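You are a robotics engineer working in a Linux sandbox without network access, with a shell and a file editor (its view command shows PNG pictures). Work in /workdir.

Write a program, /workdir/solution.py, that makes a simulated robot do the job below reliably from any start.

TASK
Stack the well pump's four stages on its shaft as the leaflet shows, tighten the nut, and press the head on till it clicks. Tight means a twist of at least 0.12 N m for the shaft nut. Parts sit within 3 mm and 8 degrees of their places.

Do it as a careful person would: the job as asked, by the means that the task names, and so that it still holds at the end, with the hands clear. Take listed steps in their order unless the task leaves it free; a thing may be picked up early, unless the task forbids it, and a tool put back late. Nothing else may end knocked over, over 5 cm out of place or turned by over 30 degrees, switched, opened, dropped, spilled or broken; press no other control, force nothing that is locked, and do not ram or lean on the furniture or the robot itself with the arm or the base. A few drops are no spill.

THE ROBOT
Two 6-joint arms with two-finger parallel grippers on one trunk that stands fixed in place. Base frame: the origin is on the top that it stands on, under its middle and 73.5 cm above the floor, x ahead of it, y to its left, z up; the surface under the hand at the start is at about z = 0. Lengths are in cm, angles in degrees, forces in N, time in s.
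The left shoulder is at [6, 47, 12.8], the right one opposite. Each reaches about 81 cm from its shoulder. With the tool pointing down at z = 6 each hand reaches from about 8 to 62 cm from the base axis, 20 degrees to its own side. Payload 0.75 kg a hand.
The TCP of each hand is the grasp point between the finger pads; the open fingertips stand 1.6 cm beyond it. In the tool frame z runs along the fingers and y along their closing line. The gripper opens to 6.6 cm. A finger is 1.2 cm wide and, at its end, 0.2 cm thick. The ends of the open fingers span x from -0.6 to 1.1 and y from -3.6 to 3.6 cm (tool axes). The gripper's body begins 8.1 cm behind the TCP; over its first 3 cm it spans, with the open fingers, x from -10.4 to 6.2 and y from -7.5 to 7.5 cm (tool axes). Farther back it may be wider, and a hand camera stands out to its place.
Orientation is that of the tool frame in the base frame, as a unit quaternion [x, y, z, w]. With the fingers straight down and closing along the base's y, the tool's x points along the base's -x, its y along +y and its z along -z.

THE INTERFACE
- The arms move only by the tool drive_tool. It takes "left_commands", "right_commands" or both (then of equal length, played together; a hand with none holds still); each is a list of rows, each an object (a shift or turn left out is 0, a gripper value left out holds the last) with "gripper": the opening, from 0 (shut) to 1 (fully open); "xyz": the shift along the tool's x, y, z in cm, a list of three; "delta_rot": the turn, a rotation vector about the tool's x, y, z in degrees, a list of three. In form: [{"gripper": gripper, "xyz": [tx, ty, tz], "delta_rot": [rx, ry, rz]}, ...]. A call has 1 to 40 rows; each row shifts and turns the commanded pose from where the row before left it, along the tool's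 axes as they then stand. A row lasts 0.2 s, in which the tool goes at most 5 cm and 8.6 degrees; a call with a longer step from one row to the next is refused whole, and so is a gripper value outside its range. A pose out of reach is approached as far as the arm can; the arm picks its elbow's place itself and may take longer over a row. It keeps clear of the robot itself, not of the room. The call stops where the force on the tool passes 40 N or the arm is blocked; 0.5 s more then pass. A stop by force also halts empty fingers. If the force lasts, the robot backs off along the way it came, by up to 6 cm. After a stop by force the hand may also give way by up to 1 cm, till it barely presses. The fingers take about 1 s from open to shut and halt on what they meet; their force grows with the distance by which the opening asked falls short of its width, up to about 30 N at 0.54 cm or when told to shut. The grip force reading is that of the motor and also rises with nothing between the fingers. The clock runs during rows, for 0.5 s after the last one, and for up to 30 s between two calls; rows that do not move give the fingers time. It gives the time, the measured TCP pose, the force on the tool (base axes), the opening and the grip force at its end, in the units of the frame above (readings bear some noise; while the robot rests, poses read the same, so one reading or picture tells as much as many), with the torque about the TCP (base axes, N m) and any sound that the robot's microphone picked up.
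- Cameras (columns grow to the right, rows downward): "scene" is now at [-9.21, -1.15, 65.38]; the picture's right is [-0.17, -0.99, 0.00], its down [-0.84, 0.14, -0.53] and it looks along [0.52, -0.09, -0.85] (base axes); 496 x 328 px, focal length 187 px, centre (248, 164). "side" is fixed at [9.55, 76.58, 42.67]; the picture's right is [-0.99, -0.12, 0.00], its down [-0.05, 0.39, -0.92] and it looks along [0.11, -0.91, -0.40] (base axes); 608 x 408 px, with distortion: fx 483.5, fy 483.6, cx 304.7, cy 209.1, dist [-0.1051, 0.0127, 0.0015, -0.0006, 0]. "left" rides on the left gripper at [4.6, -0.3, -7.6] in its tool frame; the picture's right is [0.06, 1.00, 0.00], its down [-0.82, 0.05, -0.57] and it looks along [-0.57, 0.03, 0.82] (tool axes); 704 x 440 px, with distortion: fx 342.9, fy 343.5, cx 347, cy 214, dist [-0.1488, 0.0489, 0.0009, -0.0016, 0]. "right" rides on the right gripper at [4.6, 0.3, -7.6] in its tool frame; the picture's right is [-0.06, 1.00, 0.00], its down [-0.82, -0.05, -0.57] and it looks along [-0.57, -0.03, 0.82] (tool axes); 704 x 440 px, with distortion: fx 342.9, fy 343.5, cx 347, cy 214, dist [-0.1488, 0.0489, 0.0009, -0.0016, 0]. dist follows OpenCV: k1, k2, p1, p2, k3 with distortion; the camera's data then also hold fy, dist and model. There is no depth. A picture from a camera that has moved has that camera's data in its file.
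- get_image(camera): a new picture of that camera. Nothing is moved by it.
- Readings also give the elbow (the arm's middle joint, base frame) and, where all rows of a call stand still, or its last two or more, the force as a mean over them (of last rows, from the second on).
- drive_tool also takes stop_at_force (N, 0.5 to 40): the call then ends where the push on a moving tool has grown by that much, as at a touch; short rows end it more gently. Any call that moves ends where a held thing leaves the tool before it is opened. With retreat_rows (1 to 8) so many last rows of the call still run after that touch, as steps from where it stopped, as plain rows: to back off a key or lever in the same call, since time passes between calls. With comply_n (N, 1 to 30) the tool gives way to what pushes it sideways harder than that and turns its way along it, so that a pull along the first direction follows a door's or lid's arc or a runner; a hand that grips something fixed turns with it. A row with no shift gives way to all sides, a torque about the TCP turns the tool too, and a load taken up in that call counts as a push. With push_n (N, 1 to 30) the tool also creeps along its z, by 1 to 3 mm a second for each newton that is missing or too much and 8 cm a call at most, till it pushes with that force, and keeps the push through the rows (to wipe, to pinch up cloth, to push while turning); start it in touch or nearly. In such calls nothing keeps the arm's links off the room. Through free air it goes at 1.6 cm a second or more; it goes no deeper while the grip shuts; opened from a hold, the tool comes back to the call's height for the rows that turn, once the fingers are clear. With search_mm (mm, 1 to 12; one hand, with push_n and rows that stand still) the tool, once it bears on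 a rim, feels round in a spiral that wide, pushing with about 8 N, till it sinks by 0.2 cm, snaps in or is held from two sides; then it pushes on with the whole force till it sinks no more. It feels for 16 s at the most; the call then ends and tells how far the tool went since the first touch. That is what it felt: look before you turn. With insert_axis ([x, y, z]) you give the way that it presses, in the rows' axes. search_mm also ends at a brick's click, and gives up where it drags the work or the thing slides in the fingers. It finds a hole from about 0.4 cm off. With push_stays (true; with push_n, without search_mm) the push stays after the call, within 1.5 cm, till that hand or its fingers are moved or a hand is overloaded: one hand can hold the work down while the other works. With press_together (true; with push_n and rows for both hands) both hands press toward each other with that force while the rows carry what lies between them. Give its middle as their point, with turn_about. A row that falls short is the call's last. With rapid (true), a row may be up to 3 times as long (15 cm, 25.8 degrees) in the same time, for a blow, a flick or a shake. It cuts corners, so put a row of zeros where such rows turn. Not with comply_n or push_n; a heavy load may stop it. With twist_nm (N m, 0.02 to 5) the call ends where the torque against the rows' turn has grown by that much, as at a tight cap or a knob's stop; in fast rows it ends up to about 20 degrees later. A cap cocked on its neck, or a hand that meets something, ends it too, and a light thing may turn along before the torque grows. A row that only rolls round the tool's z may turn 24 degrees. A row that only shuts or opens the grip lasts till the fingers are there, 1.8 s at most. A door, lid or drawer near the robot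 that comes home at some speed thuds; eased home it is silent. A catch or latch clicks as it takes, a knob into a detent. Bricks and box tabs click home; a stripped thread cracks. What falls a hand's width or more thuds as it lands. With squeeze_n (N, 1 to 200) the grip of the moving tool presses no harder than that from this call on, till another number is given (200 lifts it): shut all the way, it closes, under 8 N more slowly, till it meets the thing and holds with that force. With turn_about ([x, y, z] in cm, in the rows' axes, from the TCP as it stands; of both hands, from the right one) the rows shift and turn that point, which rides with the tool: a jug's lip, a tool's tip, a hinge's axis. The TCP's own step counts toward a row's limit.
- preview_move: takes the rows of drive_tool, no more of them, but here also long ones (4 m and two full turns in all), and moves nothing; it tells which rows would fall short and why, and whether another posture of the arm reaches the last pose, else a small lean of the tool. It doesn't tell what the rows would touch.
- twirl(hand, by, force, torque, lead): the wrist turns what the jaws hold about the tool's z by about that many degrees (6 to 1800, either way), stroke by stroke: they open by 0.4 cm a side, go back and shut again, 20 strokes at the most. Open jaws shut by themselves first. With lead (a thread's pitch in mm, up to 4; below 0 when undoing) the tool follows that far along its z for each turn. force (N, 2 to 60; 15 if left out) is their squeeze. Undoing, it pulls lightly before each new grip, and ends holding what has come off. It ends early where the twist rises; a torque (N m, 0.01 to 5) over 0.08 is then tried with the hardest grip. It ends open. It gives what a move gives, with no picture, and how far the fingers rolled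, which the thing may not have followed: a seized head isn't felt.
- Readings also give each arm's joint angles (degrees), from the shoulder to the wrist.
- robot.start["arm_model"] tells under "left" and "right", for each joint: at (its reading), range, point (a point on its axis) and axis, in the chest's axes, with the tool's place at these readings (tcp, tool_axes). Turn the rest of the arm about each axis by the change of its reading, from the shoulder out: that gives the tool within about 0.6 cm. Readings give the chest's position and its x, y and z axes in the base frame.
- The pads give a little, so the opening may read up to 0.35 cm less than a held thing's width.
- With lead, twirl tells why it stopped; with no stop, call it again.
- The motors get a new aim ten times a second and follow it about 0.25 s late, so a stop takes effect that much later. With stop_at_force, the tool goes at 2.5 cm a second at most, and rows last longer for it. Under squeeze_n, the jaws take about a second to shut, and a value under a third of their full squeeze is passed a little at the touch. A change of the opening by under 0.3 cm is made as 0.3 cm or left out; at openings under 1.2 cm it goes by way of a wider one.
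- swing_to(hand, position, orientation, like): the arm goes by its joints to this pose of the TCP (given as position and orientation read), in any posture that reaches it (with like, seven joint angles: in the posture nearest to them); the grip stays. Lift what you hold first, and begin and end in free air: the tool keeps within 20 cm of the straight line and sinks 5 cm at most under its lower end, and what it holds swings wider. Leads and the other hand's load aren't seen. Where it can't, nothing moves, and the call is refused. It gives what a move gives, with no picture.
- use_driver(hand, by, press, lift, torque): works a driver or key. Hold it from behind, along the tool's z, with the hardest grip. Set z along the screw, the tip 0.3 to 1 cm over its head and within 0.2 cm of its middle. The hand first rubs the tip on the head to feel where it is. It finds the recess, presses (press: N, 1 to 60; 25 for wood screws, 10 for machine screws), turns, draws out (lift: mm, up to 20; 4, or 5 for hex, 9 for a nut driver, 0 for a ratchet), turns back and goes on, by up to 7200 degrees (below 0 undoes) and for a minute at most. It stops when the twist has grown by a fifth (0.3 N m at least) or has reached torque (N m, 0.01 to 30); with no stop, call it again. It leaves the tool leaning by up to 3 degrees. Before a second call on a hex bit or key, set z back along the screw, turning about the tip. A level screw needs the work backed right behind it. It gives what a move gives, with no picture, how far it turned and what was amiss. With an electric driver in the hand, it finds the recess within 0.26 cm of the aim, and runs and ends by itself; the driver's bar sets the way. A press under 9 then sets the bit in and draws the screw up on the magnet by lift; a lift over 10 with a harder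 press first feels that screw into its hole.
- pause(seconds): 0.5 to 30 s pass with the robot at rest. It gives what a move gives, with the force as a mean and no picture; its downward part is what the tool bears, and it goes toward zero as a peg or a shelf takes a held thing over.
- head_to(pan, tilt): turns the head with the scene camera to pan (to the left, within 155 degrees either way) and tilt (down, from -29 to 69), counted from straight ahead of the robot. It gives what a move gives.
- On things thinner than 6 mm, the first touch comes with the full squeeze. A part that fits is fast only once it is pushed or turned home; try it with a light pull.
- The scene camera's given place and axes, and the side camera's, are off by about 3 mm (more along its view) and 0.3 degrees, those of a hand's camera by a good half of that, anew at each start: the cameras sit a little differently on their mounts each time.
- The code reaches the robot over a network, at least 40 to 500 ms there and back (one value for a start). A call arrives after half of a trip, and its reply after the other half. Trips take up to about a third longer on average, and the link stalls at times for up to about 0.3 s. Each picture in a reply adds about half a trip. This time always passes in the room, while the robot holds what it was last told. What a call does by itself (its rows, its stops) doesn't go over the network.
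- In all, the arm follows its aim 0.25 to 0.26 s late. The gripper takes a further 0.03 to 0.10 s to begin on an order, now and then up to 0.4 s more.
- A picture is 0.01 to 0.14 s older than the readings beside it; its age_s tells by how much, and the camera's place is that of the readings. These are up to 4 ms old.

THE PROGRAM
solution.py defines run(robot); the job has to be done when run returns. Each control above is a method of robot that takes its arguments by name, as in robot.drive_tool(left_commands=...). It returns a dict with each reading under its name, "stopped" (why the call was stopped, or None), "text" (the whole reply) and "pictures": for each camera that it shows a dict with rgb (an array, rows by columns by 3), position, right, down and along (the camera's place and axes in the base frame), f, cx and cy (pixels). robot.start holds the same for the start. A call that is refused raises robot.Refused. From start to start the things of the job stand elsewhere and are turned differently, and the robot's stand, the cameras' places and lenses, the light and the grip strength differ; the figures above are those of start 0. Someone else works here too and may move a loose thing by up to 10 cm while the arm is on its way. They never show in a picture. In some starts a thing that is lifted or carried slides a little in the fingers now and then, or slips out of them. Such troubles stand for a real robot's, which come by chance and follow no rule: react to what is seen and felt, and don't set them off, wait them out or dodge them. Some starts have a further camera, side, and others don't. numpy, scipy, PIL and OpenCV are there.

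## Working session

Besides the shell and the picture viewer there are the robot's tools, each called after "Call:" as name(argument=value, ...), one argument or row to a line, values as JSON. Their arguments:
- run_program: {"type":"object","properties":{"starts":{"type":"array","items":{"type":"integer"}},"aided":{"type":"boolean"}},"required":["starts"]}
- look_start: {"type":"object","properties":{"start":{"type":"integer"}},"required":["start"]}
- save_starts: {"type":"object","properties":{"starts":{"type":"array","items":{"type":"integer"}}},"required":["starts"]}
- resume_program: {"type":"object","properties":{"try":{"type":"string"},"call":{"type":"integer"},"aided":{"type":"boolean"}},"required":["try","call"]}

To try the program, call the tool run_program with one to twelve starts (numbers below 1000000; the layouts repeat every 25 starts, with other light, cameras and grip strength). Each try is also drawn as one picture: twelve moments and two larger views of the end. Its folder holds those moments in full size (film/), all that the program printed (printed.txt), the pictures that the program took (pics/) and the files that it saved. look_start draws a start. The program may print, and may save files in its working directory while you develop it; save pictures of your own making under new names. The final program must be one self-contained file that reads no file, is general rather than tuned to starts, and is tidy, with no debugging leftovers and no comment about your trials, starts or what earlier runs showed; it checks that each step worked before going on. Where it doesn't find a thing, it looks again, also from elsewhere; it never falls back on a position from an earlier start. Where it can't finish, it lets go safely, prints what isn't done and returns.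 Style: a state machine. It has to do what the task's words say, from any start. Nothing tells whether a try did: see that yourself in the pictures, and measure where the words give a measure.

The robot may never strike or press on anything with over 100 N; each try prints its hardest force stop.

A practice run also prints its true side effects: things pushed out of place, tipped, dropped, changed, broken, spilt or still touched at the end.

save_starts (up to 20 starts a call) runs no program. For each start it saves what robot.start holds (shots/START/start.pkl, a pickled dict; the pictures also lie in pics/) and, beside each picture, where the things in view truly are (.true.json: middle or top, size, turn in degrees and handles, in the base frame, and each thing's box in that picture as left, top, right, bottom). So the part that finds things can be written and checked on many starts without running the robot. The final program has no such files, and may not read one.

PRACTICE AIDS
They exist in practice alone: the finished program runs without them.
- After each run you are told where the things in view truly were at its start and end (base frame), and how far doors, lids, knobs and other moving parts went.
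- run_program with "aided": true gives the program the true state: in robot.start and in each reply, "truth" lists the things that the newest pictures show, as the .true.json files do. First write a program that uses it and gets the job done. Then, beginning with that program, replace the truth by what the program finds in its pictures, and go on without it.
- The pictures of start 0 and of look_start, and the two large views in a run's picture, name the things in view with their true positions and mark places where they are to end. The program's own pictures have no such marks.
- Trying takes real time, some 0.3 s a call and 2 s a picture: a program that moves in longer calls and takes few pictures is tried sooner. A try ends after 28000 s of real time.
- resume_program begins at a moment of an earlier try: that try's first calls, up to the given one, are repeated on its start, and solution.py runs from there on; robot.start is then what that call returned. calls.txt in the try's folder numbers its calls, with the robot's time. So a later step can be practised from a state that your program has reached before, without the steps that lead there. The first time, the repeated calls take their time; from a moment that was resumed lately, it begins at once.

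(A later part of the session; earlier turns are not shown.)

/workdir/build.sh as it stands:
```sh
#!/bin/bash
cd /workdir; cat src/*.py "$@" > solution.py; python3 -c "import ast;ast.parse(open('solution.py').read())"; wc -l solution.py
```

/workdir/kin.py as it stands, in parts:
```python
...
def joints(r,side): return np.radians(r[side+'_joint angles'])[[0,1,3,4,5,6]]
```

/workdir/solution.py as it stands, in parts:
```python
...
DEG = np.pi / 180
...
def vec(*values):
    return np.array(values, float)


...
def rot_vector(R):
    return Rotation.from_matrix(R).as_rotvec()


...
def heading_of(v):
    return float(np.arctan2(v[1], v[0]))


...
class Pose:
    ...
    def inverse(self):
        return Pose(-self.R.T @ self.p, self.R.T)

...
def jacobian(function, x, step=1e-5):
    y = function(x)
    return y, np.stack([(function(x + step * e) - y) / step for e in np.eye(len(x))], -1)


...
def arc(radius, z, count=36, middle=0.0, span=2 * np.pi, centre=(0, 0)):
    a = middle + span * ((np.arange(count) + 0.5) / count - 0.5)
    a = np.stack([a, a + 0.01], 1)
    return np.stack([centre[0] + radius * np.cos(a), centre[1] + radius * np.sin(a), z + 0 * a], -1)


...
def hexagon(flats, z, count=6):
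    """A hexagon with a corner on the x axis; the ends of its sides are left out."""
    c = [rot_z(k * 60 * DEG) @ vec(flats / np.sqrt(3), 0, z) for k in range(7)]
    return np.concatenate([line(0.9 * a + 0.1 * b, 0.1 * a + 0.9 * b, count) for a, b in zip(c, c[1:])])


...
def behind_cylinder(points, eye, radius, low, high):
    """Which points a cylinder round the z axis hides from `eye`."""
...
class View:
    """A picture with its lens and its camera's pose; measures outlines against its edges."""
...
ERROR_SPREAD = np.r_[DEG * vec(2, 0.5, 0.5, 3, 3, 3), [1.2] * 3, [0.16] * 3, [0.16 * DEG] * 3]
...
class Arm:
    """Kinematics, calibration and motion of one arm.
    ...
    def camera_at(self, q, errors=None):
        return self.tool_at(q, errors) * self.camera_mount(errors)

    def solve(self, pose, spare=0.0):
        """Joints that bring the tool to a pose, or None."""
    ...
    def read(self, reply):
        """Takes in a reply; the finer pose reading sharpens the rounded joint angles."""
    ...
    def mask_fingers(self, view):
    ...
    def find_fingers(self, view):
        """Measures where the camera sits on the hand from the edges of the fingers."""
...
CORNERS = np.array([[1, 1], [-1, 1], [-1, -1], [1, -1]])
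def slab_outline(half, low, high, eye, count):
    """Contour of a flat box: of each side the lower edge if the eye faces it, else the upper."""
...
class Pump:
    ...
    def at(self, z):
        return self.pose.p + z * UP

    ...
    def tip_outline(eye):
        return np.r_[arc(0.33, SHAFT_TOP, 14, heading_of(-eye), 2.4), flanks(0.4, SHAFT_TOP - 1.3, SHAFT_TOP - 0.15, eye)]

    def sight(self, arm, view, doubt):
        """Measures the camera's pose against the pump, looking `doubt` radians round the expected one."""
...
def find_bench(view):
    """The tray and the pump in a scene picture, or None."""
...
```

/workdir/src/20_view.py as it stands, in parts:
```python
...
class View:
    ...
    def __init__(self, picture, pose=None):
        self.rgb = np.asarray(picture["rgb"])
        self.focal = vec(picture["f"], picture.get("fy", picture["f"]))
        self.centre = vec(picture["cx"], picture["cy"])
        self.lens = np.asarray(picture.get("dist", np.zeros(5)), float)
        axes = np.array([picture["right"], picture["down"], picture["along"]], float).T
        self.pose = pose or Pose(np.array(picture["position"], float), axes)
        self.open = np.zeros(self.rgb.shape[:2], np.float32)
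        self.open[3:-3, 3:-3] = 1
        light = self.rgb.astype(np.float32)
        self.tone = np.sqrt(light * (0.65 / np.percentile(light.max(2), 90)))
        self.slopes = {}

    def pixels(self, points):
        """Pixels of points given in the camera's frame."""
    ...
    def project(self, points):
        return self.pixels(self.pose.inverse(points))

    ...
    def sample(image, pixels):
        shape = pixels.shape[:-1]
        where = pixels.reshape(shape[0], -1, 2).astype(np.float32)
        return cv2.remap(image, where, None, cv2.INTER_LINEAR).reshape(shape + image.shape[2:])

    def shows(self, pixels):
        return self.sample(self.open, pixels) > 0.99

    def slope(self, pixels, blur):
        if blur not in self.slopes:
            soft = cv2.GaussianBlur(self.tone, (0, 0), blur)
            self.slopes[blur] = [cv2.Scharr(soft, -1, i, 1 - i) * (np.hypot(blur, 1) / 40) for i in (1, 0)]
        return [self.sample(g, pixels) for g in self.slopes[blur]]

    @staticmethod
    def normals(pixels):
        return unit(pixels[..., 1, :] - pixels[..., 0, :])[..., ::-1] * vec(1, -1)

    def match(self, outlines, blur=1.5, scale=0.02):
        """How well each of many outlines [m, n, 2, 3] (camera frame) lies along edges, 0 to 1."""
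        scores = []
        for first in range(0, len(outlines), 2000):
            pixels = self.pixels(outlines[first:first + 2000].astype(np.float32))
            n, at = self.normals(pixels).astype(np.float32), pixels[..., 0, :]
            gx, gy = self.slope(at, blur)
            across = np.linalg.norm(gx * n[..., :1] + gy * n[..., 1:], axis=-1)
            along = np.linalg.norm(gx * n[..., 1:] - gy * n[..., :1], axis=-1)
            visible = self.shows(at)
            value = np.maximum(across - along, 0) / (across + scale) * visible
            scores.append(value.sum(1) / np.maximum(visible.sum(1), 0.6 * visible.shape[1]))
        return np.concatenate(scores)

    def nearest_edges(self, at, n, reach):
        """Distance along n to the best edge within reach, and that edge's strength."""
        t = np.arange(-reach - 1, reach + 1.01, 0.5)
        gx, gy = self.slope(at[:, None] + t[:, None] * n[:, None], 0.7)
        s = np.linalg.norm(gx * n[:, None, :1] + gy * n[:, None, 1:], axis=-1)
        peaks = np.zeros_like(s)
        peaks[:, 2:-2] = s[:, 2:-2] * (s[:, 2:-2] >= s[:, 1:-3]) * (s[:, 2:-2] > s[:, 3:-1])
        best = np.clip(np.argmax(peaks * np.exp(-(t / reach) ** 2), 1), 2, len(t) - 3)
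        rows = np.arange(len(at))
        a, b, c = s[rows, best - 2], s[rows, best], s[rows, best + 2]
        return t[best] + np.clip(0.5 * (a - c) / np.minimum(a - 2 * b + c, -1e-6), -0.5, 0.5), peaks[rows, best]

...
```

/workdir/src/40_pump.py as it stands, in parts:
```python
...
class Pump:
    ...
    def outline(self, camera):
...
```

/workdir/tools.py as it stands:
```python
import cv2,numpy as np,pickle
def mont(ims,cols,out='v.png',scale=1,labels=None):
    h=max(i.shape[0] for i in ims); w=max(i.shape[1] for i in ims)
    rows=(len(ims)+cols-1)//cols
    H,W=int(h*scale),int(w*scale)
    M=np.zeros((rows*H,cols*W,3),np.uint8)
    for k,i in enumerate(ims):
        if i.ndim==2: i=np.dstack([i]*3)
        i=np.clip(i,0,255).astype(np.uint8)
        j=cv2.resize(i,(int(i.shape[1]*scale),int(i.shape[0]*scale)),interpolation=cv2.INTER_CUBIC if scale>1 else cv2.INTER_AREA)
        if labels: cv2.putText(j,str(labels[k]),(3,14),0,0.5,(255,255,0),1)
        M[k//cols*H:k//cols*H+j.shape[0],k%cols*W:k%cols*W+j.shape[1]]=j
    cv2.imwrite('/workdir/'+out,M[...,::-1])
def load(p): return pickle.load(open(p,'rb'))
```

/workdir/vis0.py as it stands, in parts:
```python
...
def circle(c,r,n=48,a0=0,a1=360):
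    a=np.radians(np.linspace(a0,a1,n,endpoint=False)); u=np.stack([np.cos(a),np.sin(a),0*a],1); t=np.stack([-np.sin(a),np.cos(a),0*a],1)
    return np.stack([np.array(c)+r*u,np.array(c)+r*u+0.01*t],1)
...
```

View /workdir/v.png

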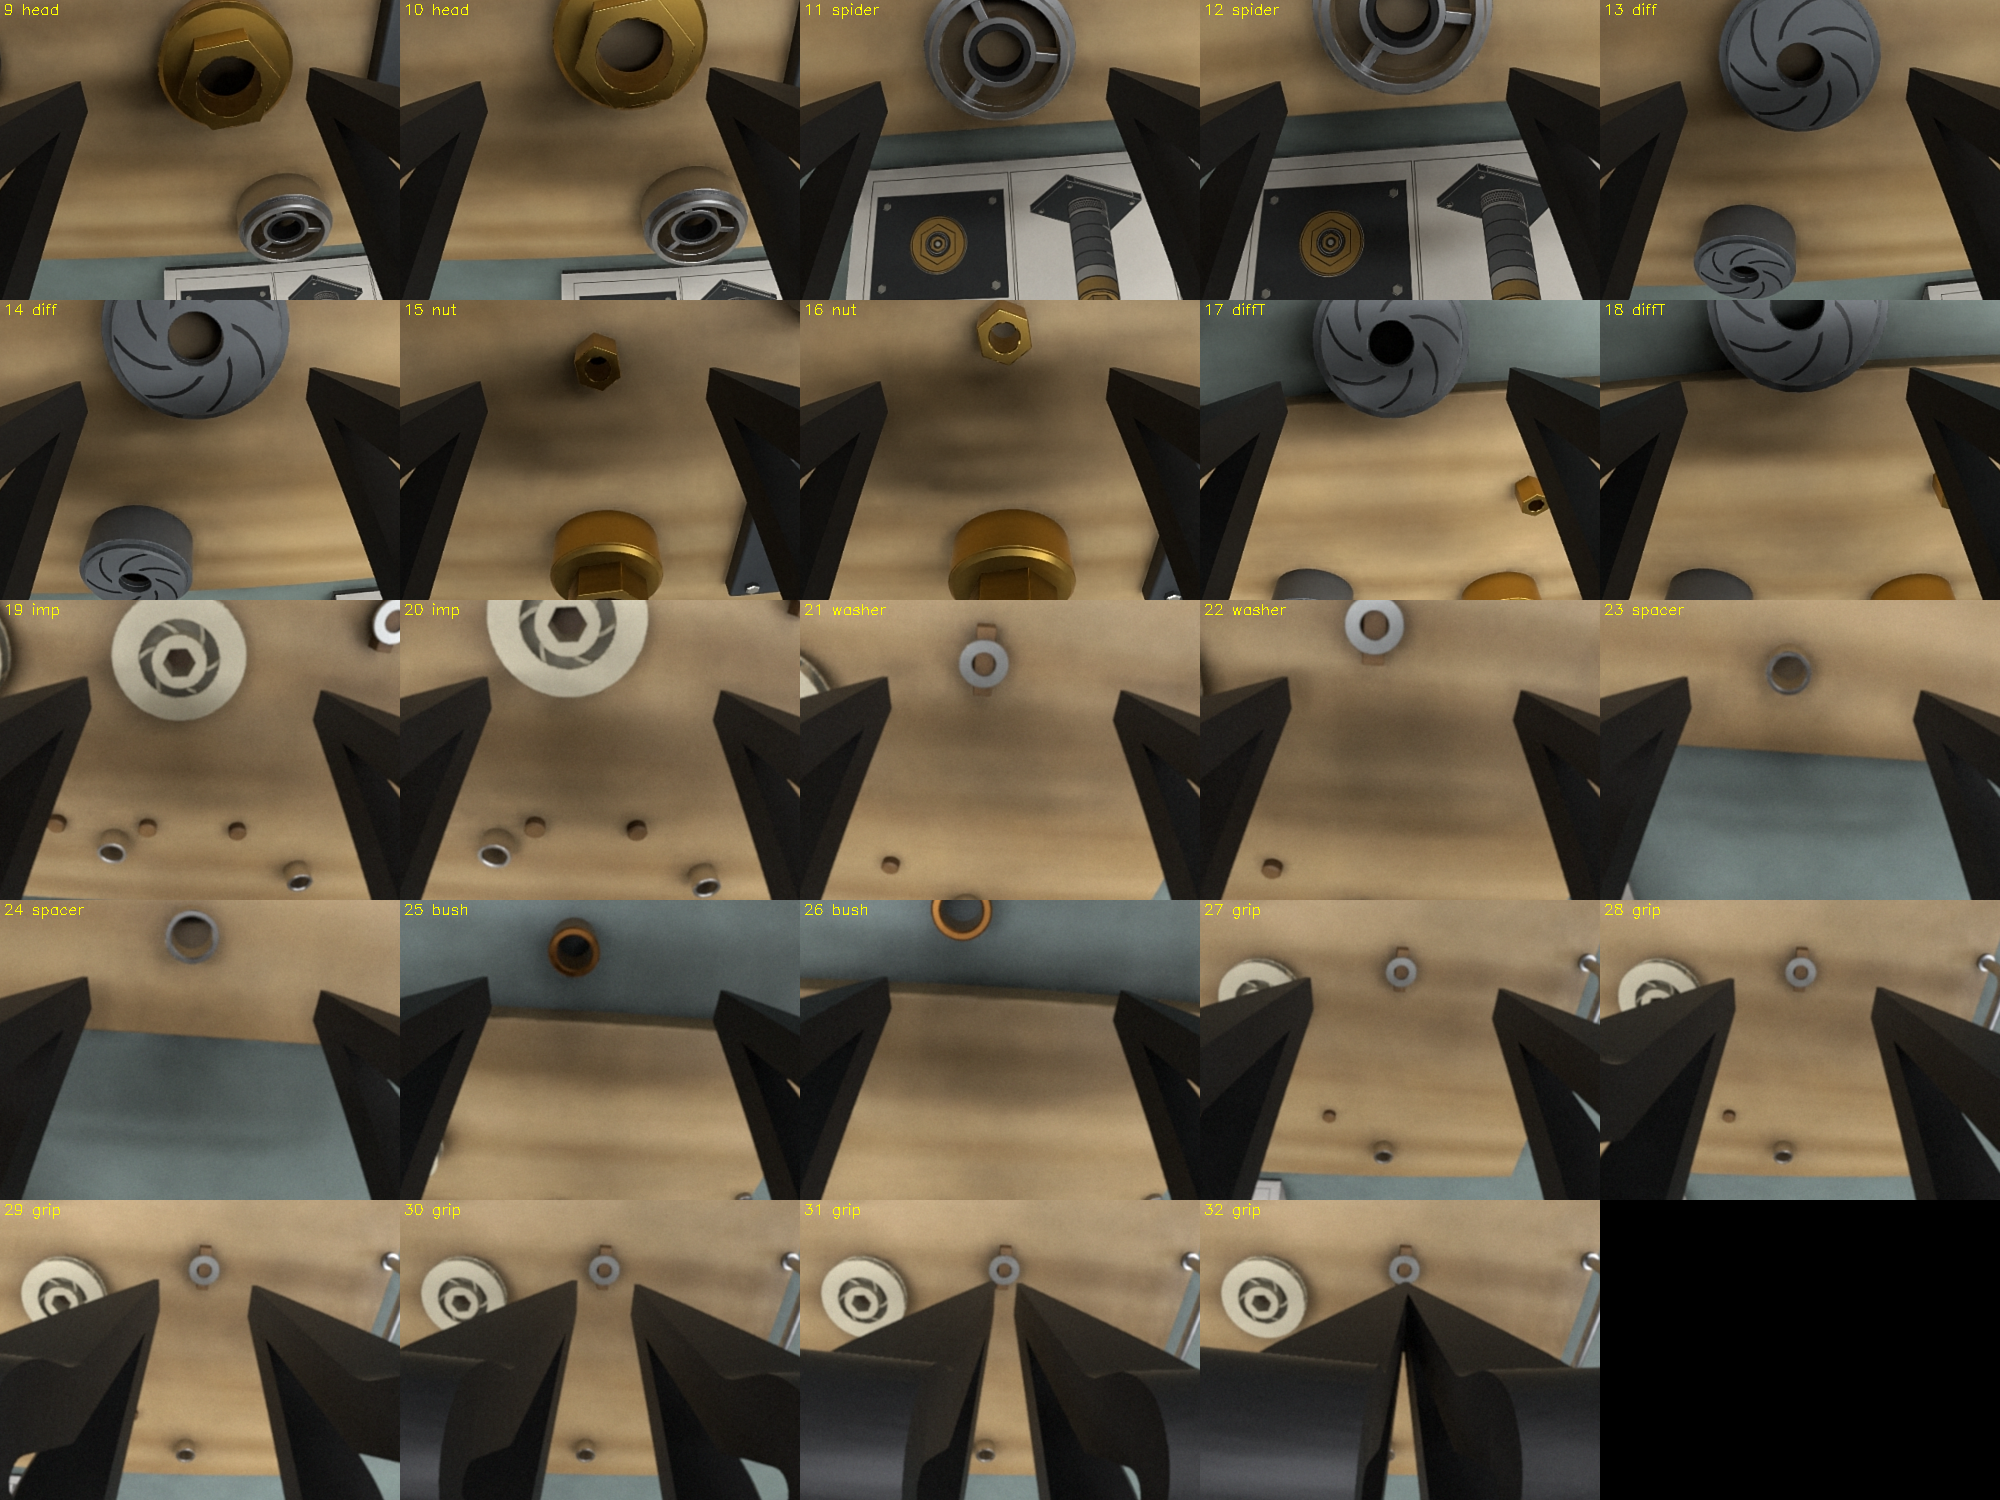

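```bash
cd /workdir && cat > t_cal.py <<'EOF'
import sys,time,pickle
exec(open('solution.py').read())
from tools import mont
class Fake:
    class Refused(Exception): pass
for s in (1,4,6):
    LOG,MOV,y0,T,start=pickle.load(open(f'runs/005_start{s}/log.pkl','rb'))
    st=pickle.load(open(f'shots/{s}/start.pkl','rb'))
    rb=Fake(); rb.start=st
    bench,pump=find_bench(View(st['pictures']['scene']))
    print(s,y0,pump.pose.p.round(2),(rot_vector(pump.pose.R)/DEG).round(2))
    for side in ('right','left'):
        A=Arm(rb,side)
        n=0; out=[]
        for l in LOG:
            if l['side']!=side: continue
            A.read(l['r'])
            v=View(l['pic'],A.camera_at(A.joints)); v.joints=A.joints.copy(); v.opening=A.opening
            if not A.finger_fit: A.find_fingers(v)
            A.mask_fingers(v)
            t=time.time(); c0=v.pose
            d=(7 if n==0 else 4 if n<2 else 2 if n<4 else 0.5)*DEG
            ok=pump.sight(A,v,d); n+=ok
            f=getattr(v,'fit_of_pump',None)
            if f: print(side,ok,'sup %.2f seen %d'%(f.support,f.seen),f.x[:3].round(2),(f.x[3:]/DEG).round(2),'%.2fs'%(time.time()-t))
            if n>=10: break
        print((A.errors[:6]/DEG).round(2),A.errors[6:12].round(2),(A.errors[12:]/DEG).round(2))
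EOF
./build.sh; python3 t_cal.py
```

```text
611 solution.py
1 -10.0 [35.08 -9.57  0.  ] [ 0.    0.   -0.02]
right True sup 0.66 seen 97 [0.19 0.89 0.34] [-6.11  1.84  2.71] 0.23s
right False sup 0.58 seen 153 [ 0.4  -0.18  0.63] [-0.36  1.97 -0.52] 0.07s
right True sup 0.74 seen 142 [ 0.25 -1.09  0.32] [0.97 1.1  0.26] 0.08s
right True sup 0.95 seen 86 [-0.24  0.88 -0.17] [-0.71 -0.27 -0.15] 0.06s
right True sup 0.89 seen 89 [ 0.22 -0.45 -0.54] [0.52 0.73 0.7 ] 0.07s
right True sup 0.96 seen 50 [ 0.07 -0.13 -0.11] [ 0.36 -0.05  0.14] 0.04s
right True sup 0.91 seen 54 [ 0.01  0.06 -0.08] [ 0.04 -0.18 -0.07] 0.05s
right True sup 0.73 seen 142 [-0.01  0.06  0.01] [-0.12 -0.05  0.22] 0.02s
right True sup 0.87 seen 93 [-0.03 -0.02  0.05] [-0.06  0.12  0.1 ] 0.03s
right True sup 0.79 seen 103 [-0.03 -0.18  0.15] [-0.17 -0.18 -0.04] 0.04s
right True sup 0.84 seen 129 [ 0.13  0.   -0.18] [ 0.05  0.01 -0.01] 0.04s
[ 0.97  0.69 -0.4  -3.56  3.84  0.95] [0.8  0.54 0.47 0.08 0.02 0.03] [-0.15  0.21  0.07]
left True sup 0.69 seen 122 [0.13 1.63 0.03] [-1.62  0.24 -0.34] 0.11s
left True sup 0.91 seen 80 [-0.11 -0.74  0.7 ] [ 1.09  0.44 -0.01] 0.05s
left True sup 0.66 seen 146 [ 0.26 -0.03  0.85] [0.97 0.75 0.03] 0.04s
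left True sup 0.69 seen 127 [ 0.15 -1.47  0.59] [2.04 0.42 0.37] 0.04s
left True sup 0.75 seen 83 [-0.07  0.15  0.11] [-0.05  0.06 -0.14] 0.03s
left True sup 0.66 seen 152 [ 0.07 -0.02  0.1 ] [0.05 0.2  0.21] 0.03s
left False sup 0.54 seen 155 [ 0.04 -0.01  0.02] [0.37 0.28 0.3 ] 0.01s
left True sup 0.76 seen 74 [-0.07  0.09  0.09] [ 0.13 -0.22 -0.34] 0.03s
left True sup 0.72 seen 141 [0.05 0.11 0.  ] [-0.12  0.12 -0.07] 0.04s
left True sup 0.68 seen 131 [0.04 0.08 0.03] [ 0.21  0.09 -0.07] 0.04s
left True sup 0.66 seen 145 [0.02 0.08 0.01] [ 0.11  0.05 -0.12] 0.03s
[ 0.13  0.62  1.25 -0.67 -1.42  0.14] [-0.01  1.27  2.31 -0.04  0.01 -0.13] [-0.01 -0.04  0.06]
4 0.0 [35.56 -0.26  0.  ] [0.   0.   0.12]
right True sup 0.88 seen 116 [ 0.4  -0.46  0.71] [-0.6  -0.21 -0.53] 0.16s
right True sup 0.70 seen 73 [-0.06  0.79  0.09] [-1.27  0.33  0.2 ] 0.05s
right True sup 0.61 seen 152 [0.37 0.16 0.63] [-0.77  1.32 -0.66] 0.04s
right True sup 0.71 seen 142 [-0.04 -0.49  0.07] [ 0.28  0.43 -0.21] 0.04s
right True sup 0.75 seen 64 [-0.04  0.12 -0.1 ] [ 0.25 -0.11  0.1 ] 0.02s
right True sup 0.61 seen 95 [ 0.05 -0.2   0.06] [0.77 0.15 0.29] 0.03s
right True sup 0.84 seen 85 [-0.01 -0.02 -0.03] [-0.31 -0.01 -0.19] 0.03s
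right True sup 0.63 seen 142 [ 0.04 -0.06  0.02] [-0.09  0.39 -0.11] 0.03s
right True sup 0.72 seen 102 [ 0.11 -0.12  0.  ] [0.62 0.22 0.17] 0.04s
right True sup 0.83 seen 94 [-0.02  0.01 -0.05] [-0.26  0.03 -0.05] 0.04s
[ 0.46  0.25  0.74 -0.31 -0.06  1.17] [ 0.82 -0.72  1.44  0.15  0.07  0.02] [-0.12 -0.07  0.03]
left True sup 0.80 seen 71 [-0.07  0.    1.66] [-0.7   0.37  2.54] 0.10s
left True sup 0.69 seen 104 [ 0.93 -0.84 -0.34] [ 0.34  2.11 -1.05] 0.05s
left False sup 0.54 seen 155 [-0.22  0.66  0.14] [ 0.67 -0.83  0.11] 0.02s
left True sup 0.72 seen 81 [-0.5   0.74  0.29] [-0.34 -0.3  -0.04] 0.03s
left True sup 0.73 seen 114 [ 0.34 -0.95 -0.62] [ 0.68 -0.18 -0.1 ] 0.04s
left True sup 0.68 seen 96 [-0.05  0.12  0.09] [ 0.04 -0.03  0.55] 0.02s
left True sup 0.68 seen 111 [-0.02 -0.12 -0.13] [ 0.3  -0.16  0.36] 0.03s
left True sup 0.72 seen 130 [-0.01 -0.03 -0.06] [0.12 0.01 0.09] 0.02s
left True sup 0.67 seen 99 [ 0.12 -0.01  0.03] [-0.48  0.49  0.37] 0.03s
left True sup 0.84 seen 90 [ 0.04 -0.1  -0.3 ] [-0.38  0.05 -0.32] 0.04s
left False sup 0.35 seen 144 [ 0.05 -0.02 -0.07] [ 0.04 -0.26 -0.12] 0.01s
left False sup 0.53 seen 160 [0.01 0.02 0.  ] [0.07 0.26 0.3 ] 0.01s
left True sup 0.75 seen 128 [-0.01 -0.05 -0.12] [-0.45  0.16 -0.13] 0.04s
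[ 0.35  0.93  1.67 -1.29 -2.17 -2.28] [ 0.45 -0.07  2.62 -0.04 -0.13 -0.02] [ 0.04  0.2  -0.17]
6 5.0 [35.87  5.53  0.  ] [ 0.    0.   -0.12]
right True sup 0.82 seen 108 [0.64 0.26 0.75] [-0.15 -0.15 -1.75] 0.10s
right True sup 0.78 seen 80 [0.04 0.28 0.31] [-1.05  0.04  0.24] 0.06s
right False sup 0.58 seen 153 [0.49 0.03 0.4 ] [-0.53  1.48 -0.31] 0.02s
right True sup 0.68 seen 143 [ 0.16 -0.46  0.11] [ 0.28  1.1  -0.48] 0.04s
right True sup 0.95 seen 60 [-0.06  0.28 -0.6 ] [ 0.43 -0.23  0.3 ] 0.04s
right True sup 0.70 seen 93 [ 0.07 -0.19 -0.04] [0.73 0.34 0.1 ] 0.02s
right True sup 0.85 seen 87 [-0.02 -0.07  0.04] [-0.19  0.06 -0.19] 0.02s
right True sup 0.70 seen 143 [ 0.13 -0.1  -0.01] [ 0.1   0.59 -0.19] 0.03s
right True sup 0.66 seen 100 [ 0.09 -0.13  0.08] [0.39 0.18 0.12] 0.04s
right True sup 0.80 seen 92 [ 0.01 -0.01 -0.01] [-0.14 -0.03  0.07] 0.04s
right True sup 0.65 seen 139 [-0.02  0.06 -0.03] [-0.27 -0.39  0.32] 0.04s
[ 0.36 -0.58  1.05 -0.48 -0.24  2.21] [ 1.01  0.14  0.87  0.16 -0.11 -0.26] [ 0.02  0.11 -0.06]
left True sup 0.78 seen 82 [0.9  1.02 0.4 ] [1.43 0.6  1.14] 0.10s
left True sup 0.82 seen 92 [ 0.29  0.46 -0.15] [-0.79  0.49 -0.23] 0.05s
left True sup 0.97 seen 104 [-0.33 -0.84  0.28] [ 0.78 -0.34 -0.06] 0.04s
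left True sup 0.97 seen 113 [ 0.1  -0.31 -0.18] [-0.02 -0.   -0.06] 0.04s
left False sup 0.45 seen 143 [0.12 0.09 0.06] [-0.07  1.1   0.29] 0.01s
left True sup 0.84 seen 160 [ 0.02 -0.21  0.03] [ 0.07 -0.11  0.1 ] 0.03s
left True sup 0.82 seen 142 [0.02 0.03 0.1 ] [-0.07 -0.03  0.07] 0.03s
left True sup 0.78 seen 107 [-0.09  0.13  0.21] [-0.1   0.06  0.24] 0.03s
left True sup 0.84 seen 153 [-0.05  0.1   0.04] [-0.12  0.04  0.07] 0.02s
left True sup 0.94 seen 94 [ 0.01 -0.19  0.02] [ 0.09  0.04 -0.21] 0.04s
left True sup 0.86 seen 121 [-0.06  0.09  0.05] [-0.1   0.02  0.  ] 0.03s
[-0.44  0.53  0.58  1.5   0.15 -1.74] [ 0.9   0.74  1.06  0.09  0.15 -0.17] [-0.03  0.11 -0.08]
```

```bash
cd /workdir && cat > dbg.py <<'EOF'
import cv2,numpy as np
def overlay(view,pts,scale=3,box=None,color=(255,0,0),im=None,pad=25):
    uv=view.project(pts) if pts.shape[-1]==3 else pts
    uv=uv.reshape(-1,2)
    H,W=view.rgb.shape[:2]
    if box is None:
        lo=np.clip(uv.min(0)-pad,0,[W-10,H-10]).astype(int); hi=np.clip(uv.max(0)+pad,10,[W,H]).astype(int); box=(*lo,*hi)
    if im is None: im=cv2.resize(view.rgb[box[1]:box[3],box[0]:box[2]],None,fx=scale,fy=scale,interpolation=cv2.INTER_CUBIC)
    for p in (uv-box[:2]+.5)*scale-.5:
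        if np.all(np.abs(p)<1e4): cv2.circle(im,(int(p[0]*16),int(p[1]*16)),16,color,-1,cv2.LINE_AA,4)
    return im
def crop(view,p,half,scale):
    c=view.project(np.array([p]))[0].round().astype(int)
    big=cv2.copyMakeBorder(view.rgb,400,400,400,400,0)
    c=np.clip(c,-400+half,[view.rgb.shape[1]+400-half,view.rgb.shape[0]+400-half])
    box=(c[0]-half,c[1]-half,c[0]+half,c[1]+half)
    return cv2.resize(big[box[1]+400:box[3]+400,box[0]+400:box[2]+400],None,fx=scale,fy=scale,interpolation=cv2.INTER_CUBIC),box
EOF
python3 - <<'EOF'
import re
s=open('/workdir/t_cal.py').read()
s=s.replace("for s in (1,4,6):","from dbg import *\nims=[]\nfor s in (4,):").replace("            if n>=10: break","            if f and f.seen>135 and len(ims)<4: ims.append(overlay(v,pump.outline(v.pose)[:,0],4))\n            if n>=10: break")
s+="\nmont(ims,2)\n"
exec(s)
EOF
```

```text
4 0.0 [35.56 -0.26  0.  ] [0.   0.   0.12]
right True sup 0.88 seen 116 [ 0.4  -0.46  0.71] [-0.6  -0.21 -0.53] 0.18s
right True sup 0.70 seen 73 [-0.06  0.79  0.09] [-1.27  0.33  0.2 ] 0.09s
right True sup 0.61 seen 152 [0.37 0.16 0.63] [-0.77  1.32 -0.66] 0.06s
right True sup 0.71 seen 142 [-0.04 -0.49  0.07] [ 0.28  0.43 -0.21] 0.07s
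right True sup 0.75 seen 64 [-0.04  0.12 -0.1 ] [ 0.25 -0.11  0.1 ] 0.04s
right True sup 0.61 seen 95 [ 0.05 -0.2   0.06] [0.77 0.15 0.29] 0.04s
right True sup 0.84 seen 85 [-0.01 -0.02 -0.03] [-0.31 -0.01 -0.19] 0.05s
right True sup 0.63 seen 142 [ 0.04 -0.06  0.02] [-0.09  0.39 -0.11] 0.06s
right True sup 0.72 seen 102 [ 0.11 -0.12  0.  ] [0.62 0.22 0.17] 0.06s
right True sup 0.83 seen 94 [-0.02  0.01 -0.05] [-0.26  0.03 -0.05] 0.06s
[ 0.46  0.25  0.74 -0.31 -0.06  1.17] [ 0.82 -0.72  1.44  0.15  0.07  0.02] [-0.12 -0.07  0.03]
left True sup 0.80 seen 71 [-0.07  0.    1.66] [-0.7   0.37  2.54] 0.23s
left True sup 0.69 seen 104 [ 0.93 -0.84 -0.34] [ 0.34  2.11 -1.05] 0.09s
left False sup 0.54 seen 155 [-0.22  0.66  0.14] [ 0.67 -0.83  0.11] 0.04s
left True sup 0.72 seen 81 [-0.5   0.74  0.29] [-0.34 -0.3  -0.04] 0.06s
left True sup 0.73 seen 114 [ 0.34 -0.95 -0.62] [ 0.68 -0.18 -0.1 ] 0.07s
left True sup 0.68 seen 96 [-0.05  0.12  0.09] [ 0.04 -0.03  0.55] 0.05s
left True sup 0.68 seen 111 [-0.02 -0.12 -0.13] [ 0.3  -0.16  0.36] 0.05s
left True sup 0.72 seen 130 [-0.01 -0.03 -0.06] [0.12 0.01 0.09] 0.03s
left True sup 0.67 seen 99 [ 0.12 -0.01  0.03] [-0.48  0.49  0.37] 0.07s
left True sup 0.84 seen 90 [ 0.04 -0.1  -0.3 ] [-0.38  0.05 -0.32] 0.08s
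left False sup 0.35 seen 144 [ 0.05 -0.02 -0.07] [ 0.04 -0.26 -0.12] 0.02s
left False sup 0.53 seen 160 [0.01 0.02 0.  ] [0.07 0.26 0.3 ] 0.02s
left True sup 0.75 seen 128 [-0.01 -0.05 -0.12] [-0.45  0.16 -0.13] 0.08s
[ 0.35  0.93  1.67 -1.29 -2.17 -2.28] [ 0.45 -0.07  2.62 -0.04 -0.13 -0.02] [ 0.04  0.2  -0.17]
```

View /workdir/v.png

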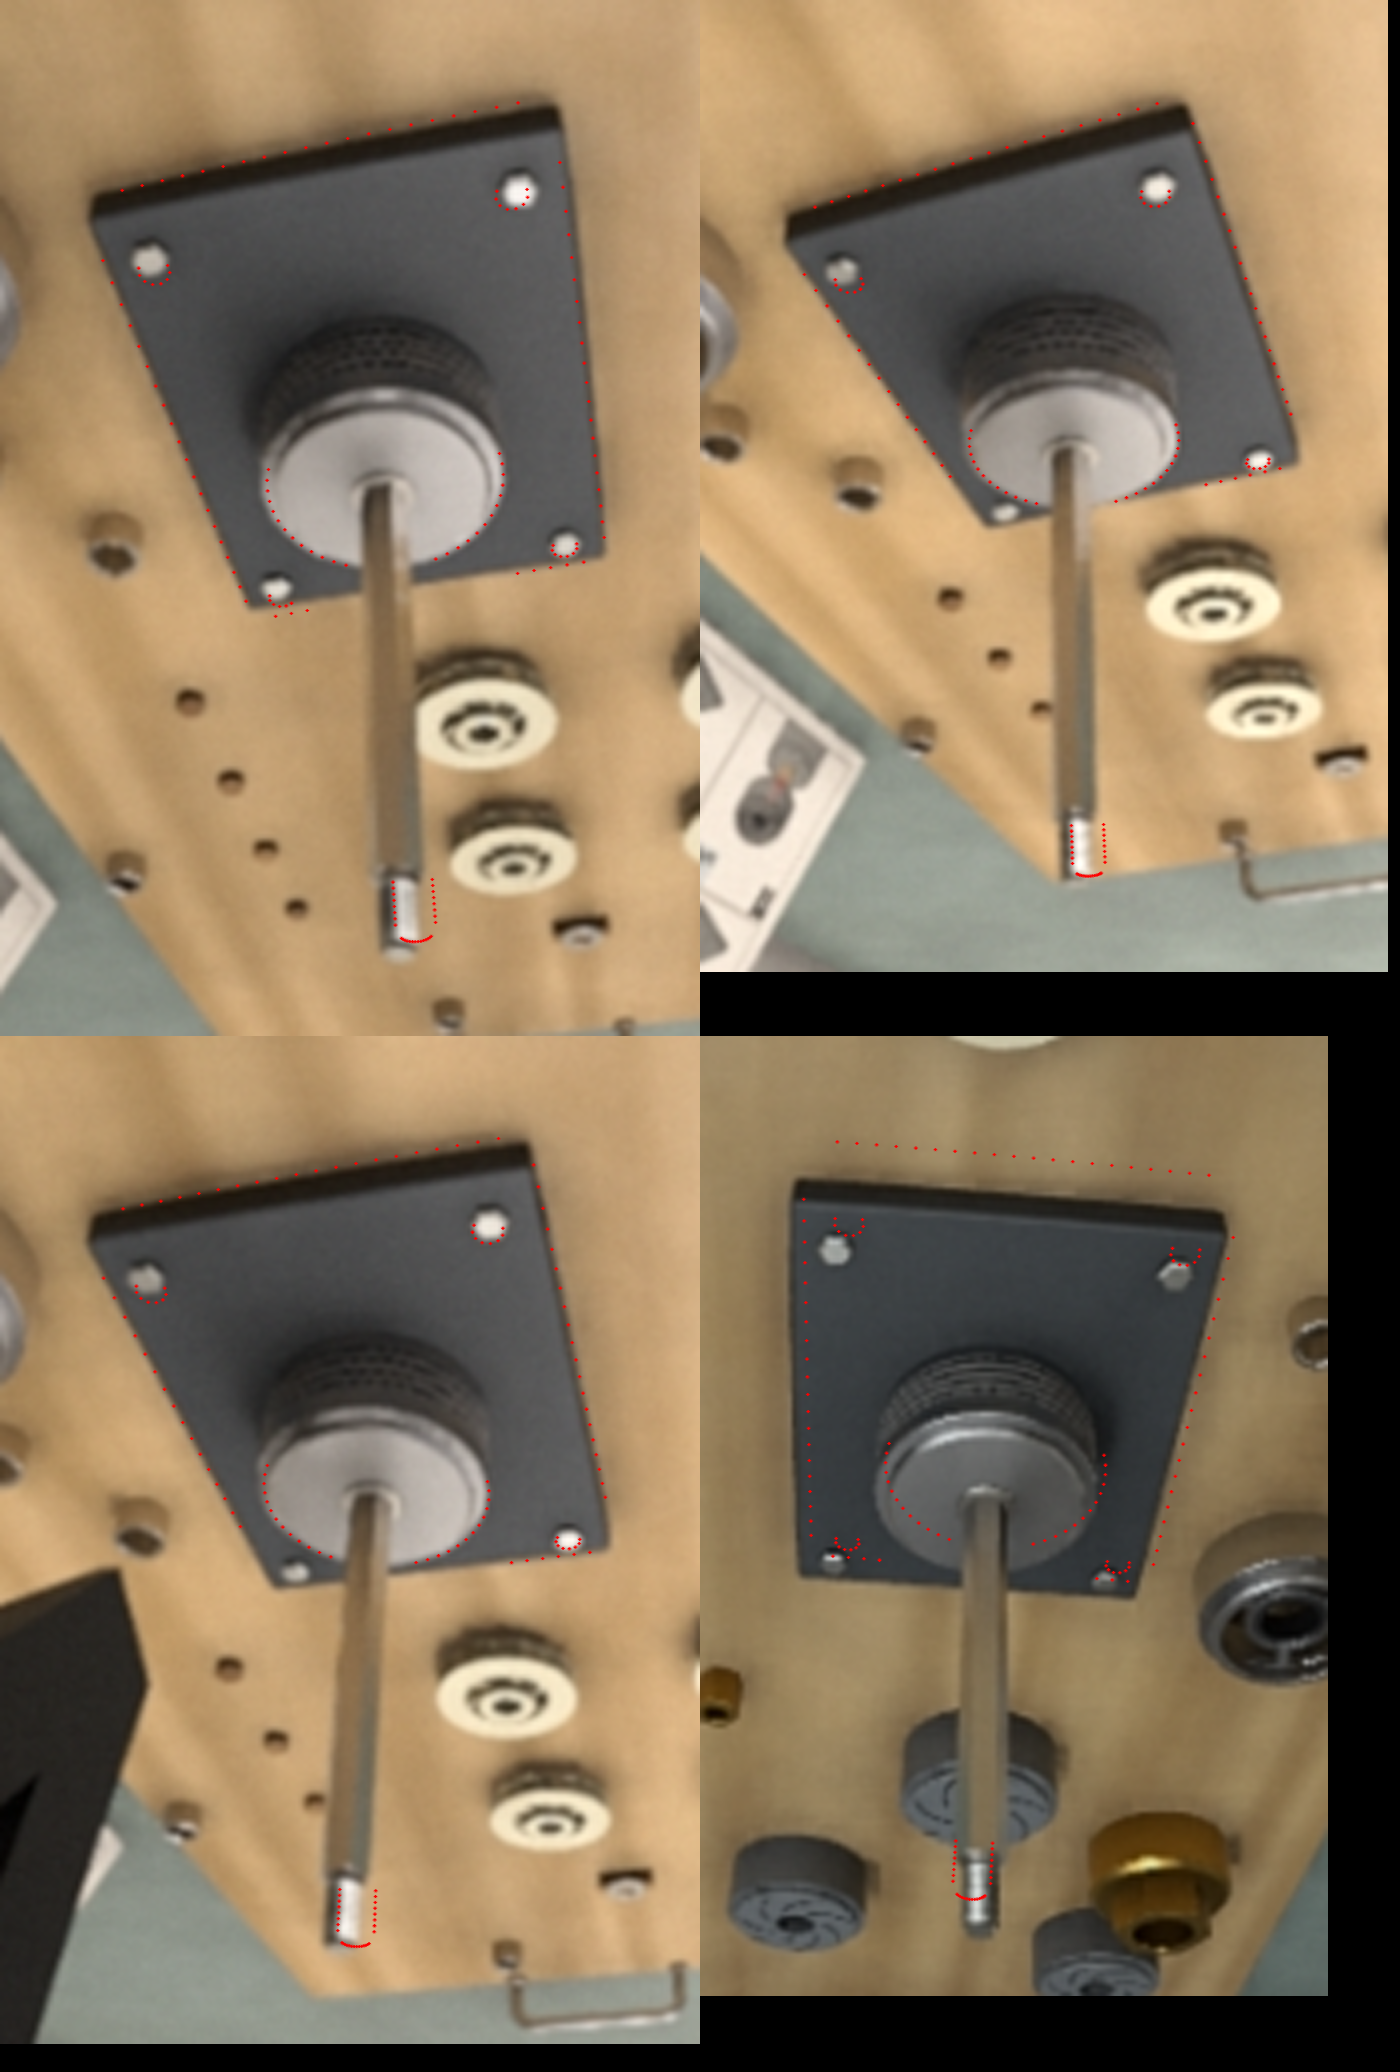

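```bash
cd /workdir && python3 - <<'EOF'
s=open('src/20_view.py').read()
s=s.replace('''        light = self.rgb.astype(np.float32)
        self.tone = np.sqrt(light * (0.65 / np.percentile(light.max(2), 90)))
        self.slopes = {}
''','''        self.light = self.rgb * np.float32(0.65 / np.percentile(self.rgb.max(2), 90))
        self.slopes = {}
''')
s=s.replace('''        if blur not in self.slopes:
            soft = cv2.GaussianBlur(self.tone, (0, 0), blur)
            self.slopes[blur] = [cv2.Scharr(soft, -1, i, 1 - i) * (np.hypot(blur, 1) / 40) for i in (1, 0)]
        return [self.sample(g, pixels) for g in self.slopes[blur]]
''','''        """Colour gradients along x and y, and the gain that evens out dark and bright places."""
        if blur not in self.slopes:
            soft = cv2.GaussianBlur(self.light, (0, 0), blur)
            self.slopes[blur] = [cv2.Scharr(soft, -1, 1, 0), cv2.Scharr(soft, -1, 0, 1),
                                 np.float32(np.hypot(blur, 1) / 80) / np.sqrt(soft.mean(2) + 0.01)]
        return [self.sample(g, pixels) for g in self.slopes[blur]]
''')
s=s.replace('''            gx, gy = self.slope(at, blur)
            across = np.linalg.norm(gx * n[..., :1] + gy * n[..., 1:], axis=-1)
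            along = np.linalg.norm(gx * n[..., 1:] - gy * n[..., :1], axis=-1)
''','''            gx, gy, gain = self.slope(at, blur)
            across = gain * np.linalg.norm(gx * n[..., :1] + gy * n[..., 1:], axis=-1)
            along = gain * np.linalg.norm(gx * n[..., 1:] - gy * n[..., :1], axis=-1)
''')
s=s.replace("gx, gy = self.slope(at[:, None] + t[:, None] * n[:, None], 0.7)","gx, gy, gain = self.slope(at[:, None] + t[:, None] * n[:, None], 0.7)")
s=s.replace("peaks[:, 2:-2] = s[:, 2:-2] * (","peaks[:, 2:-2] = (gain * s)[:, 2:-2] * (")
open('src/20_view.py','w').write(s)
EOF
./build.sh
cat > ba2.py <<'EOF'
import sys,time,pickle
exec(open('solution.py').read())
from tools import mont
from dbg import *
class Fake:
    class Refused(Exception): pass
sets=[]
for s in (1,4,6):
    LOG,MOV,y0,T,start=pickle.load(open(f'runs/005_start{s}/log.pkl','rb'))
    st=pickle.load(open(f'shots/{s}/start.pkl','rb'))
    rb=Fake(); rb.start=st
    bench,pump=find_bench(View(st['pictures']['scene']))
    pump.pose=Pose(vec(35.2,y0,0)); pump.tip_bare=False
    for side in ('right','left'):
        A=Arm(rb,side); n=0; V=[]; sup=[]
        for l in LOG:
            if l['side']!=side: continue
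            A.read(l['r'])
            v=View(l['pic'],A.camera_at(A.joints)); v.joints=A.joints.copy(); v.opening=A.opening
            if not A.finger_fit: A.find_fingers(v)
            A.mask_fingers(v)
            d=(7 if n==0 else 4 if n<2 else 2 if n<5 else 0.5)*DEG
            ok=pump.sight(A,v,d); n+=ok
            if ok: V.append(v); sup.append(v.fit_of_pump.support)
            v.slopes={k:x for k,x in v.slopes.items() if k==0.7}
        print(s,side,len(V),np.mean(sup).round(2),(A.errors[:6]/DEG).round(2),A.errors[6:12].round(2),(A.errors[12:]/DEG).round(2))
        sets.append((A,pump,V[:18]))
names='px py ptop bx by btop br shoulder barrel tray'.split()
g=np.array([5.5,7.0,2.62,4.29,5.8,3.08,0.37,5.55,2.99,1.2]); g0=g.copy()
gs=np.array([.2,.2,.3,.2,.2,.3,.1,.3,.1,.001])
def outl(g,eye):
    away=heading_of(-eye)
    e=np.concatenate([slab_outline(g[:2],g[9],g[2],eye,20)]+[arc(g[6],g[5],8,away,4.4,g[3:5]*c) for c in CORNERS]+[arc(g[8],g[7],32,away,3.8)])
    return e
for it in range(5):
    N=len(g)+15*len(sets); H=np.zeros((N,N)); b=np.zeros(N); res=[]
    H[:10,:10]+=np.diag(gs**-2); b[:10]+=(g0-g)/gs**2
    for k,(A,pump,V) in enumerate(sets):
        ix=np.r_[np.arange(10),10+15*k+np.arange(15)]; ia=ix[10:]
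        H[np.ix_(ia,ia)]+=np.diag(ERROR_SPREAD**-2); b[ia]-=A.errors/ERROR_SPREAD**2
        ic=ia[9:]; H[np.ix_(ic,ic)]+=A.finger_fit.information; b[ic]+=A.finger_fit.information@(A.finger_fit.x-A.errors[9:])
        for v in V:
            cam=A.camera_at(v.joints); eye=pump.pose.inverse(cam.p)
            e=outl(g,eye); keep=~behind_cylinder(e[:,0],eye,0.9,0,19); keep[:-32]&=~behind_cylinder(e[:-32,0],eye,3.3,0,6.5)
            px=v.pixels(cam.inverse(pump.pose(e))); n=v.normals(px); keep&=v.shows(px[:,0])
            gap,st=v.nearest_edges(px[:,0],n,2)
            _,J=jacobian(lambda z:(v.pixels(A.camera_at(v.joints,z[10:]).inverse(pump.pose(outl(z[:10],eye)[:,0])))*n).sum(1),np.r_[g,A.errors])
            w=keep*(st>0.01)/(1+(gap/0.5)**2)/0.5**2
            H[np.ix_(ix,ix)]+=J.T@(J*w[:,None]); b[ix]+=J.T@(w*gap); res.append(gap[keep&(st>0.01)])
    d=np.linalg.solve(H,b); g=g+d[:10]
    for k,(A,_,_) in enumerate(sets): A.errors=A.errors+d[10+15*k:25+15*k]
    print(np.median(np.abs(np.concatenate(res))).round(3),dict(zip(names,g.round(3).tolist())))
for A,_,_ in sets: print((A.errors[:6]/DEG).round(2),A.errors[6:12].round(2),(A.errors[12:]/DEG).round(2))
ims=[]
for A,pump,V in sets:
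    for v in V:
        v.pose=A.camera_at(v.joints)
        if v.shows(v.project(pump.at(18.5)[None]))[0] and len(ims)<30:
            im,box=crop(v,pump.at(17.5),30,5)
            ims.append(overlay(v,pump.pose(np.r_[pump.tip_outline(pump.pose.inverse(v.pose.p))[:,0],hexagon(1.0,16.8,2)[:,0]]),5,box,im=im))
mont(ims,6)
EOF
python3 ba2.py
```

```text
612 solution.py
1 right 20 0.85 [ 1.26  0.61 -0.35 -3.61  3.85  1.2 ] [1.09 0.03 0.23 0.11 0.03 0.03] [-0.11 -0.    0.09]
1 left 28 0.75 [-0.17 -1.13  1.52 -0.07 -1.36  0.03] [-0.01  0.58  0.27 -0.03  0.02 -0.15] [ 0.03 -0.11  0.09]
4 right 22 0.84 [ 0.2   0.05 -0.02 -0.66  0.22  0.78] [-0.07 -0.22  0.36  0.17  0.07  0.01] [-0.13 -0.18  0.02]
4 left 23 0.79 [ 0.43 -0.42  0.36 -0.7  -1.34 -2.14] [-0.71  0.44  0.36 -0.   -0.12 -0.02] [ 0.06 -0.03 -0.14]
6 right 22 0.81 [ 0.4  -0.73  0.48 -0.73  0.14  1.99] [ 0.2  -0.28  0.08  0.18 -0.1  -0.27] [ 0.07  0.02 -0.04]
6 left 24 0.8 [-0.24  0.13 -0.51  1.56  1.23 -1.71] [-0.01  0.17  0.17  0.09  0.14 -0.19] [-0.06  0.14 -0.09]
0.516 {'px': 5.508, 'py': 7.007, 'ptop': 2.186, 'bx': 4.294, 'by': 5.804, 'btop': 2.643, 'br': 0.359, 'shoulder': 5.106, 'barrel': 2.986, 'tray': 1.2}
0.233 {'px': 5.505, 'py': 7.004, 'ptop': 2.117, 'bx': 4.3, 'by': 5.805, 'btop': 2.56, 'br': 0.365, 'shoulder': 5.025, 'barrel': 2.991, 'tray': 1.2}
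0.2 {'px': 5.504, 'py': 7.003, 'ptop': 2.099, 'bx': 4.303, 'by': 5.805, 'btop': 2.535, 'br': 0.368, 'shoulder': 5.0, 'barrel': 2.994, 'tray': 1.2}
0.198 {'px': 5.504, 'py': 7.003, 'ptop': 2.092, 'bx': 4.304, 'by': 5.805, 'btop': 2.525, 'br': 0.37, 'shoulder': 4.99, 'barrel': 2.996, 'tray': 1.2}
0.196 {'px': 5.503, 'py': 7.002, 'ptop': 2.09, 'bx': 4.305, 'by': 5.805, 'btop': 2.522, 'br': 0.371, 'shoulder': 4.986, 'barrel': 2.997, 'tray': 1.2}
[ 1.26  0.34 -0.32 -3.43  4.12  1.13] [ 1.36  0.15 -0.53  0.11  0.02  0.04] [-0.13  0.01  0.1 ]
[-0.04 -0.2   0.07  0.05 -0.11  0.12] [-0.04  0.03 -0.22 -0.03  0.01 -0.14] [-0.04 -0.11  0.05]
[ 0.23  0.13 -0.17 -0.54  0.56  0.78] [ 0.2  -0.01 -0.28  0.17  0.07  0.02] [-0.14 -0.22  0.03]
[ 0.29 -0.25 -0.05 -0.77 -0.58 -2.28] [-0.27  0.04 -0.32 -0.   -0.13 -0.02] [ 0.06 -0.03 -0.14]
[ 0.29 -0.07 -0.1  -0.84  0.59  1.86] [ 0.15  0.05 -0.29  0.18 -0.1  -0.27] [ 0.07 -0.02 -0.03]
[-0.38  0.32 -0.4   1.52  1.43 -1.79] [ 0.32 -0.14 -0.24  0.1   0.13 -0.19] [-0.12  0.09 -0.13]
```

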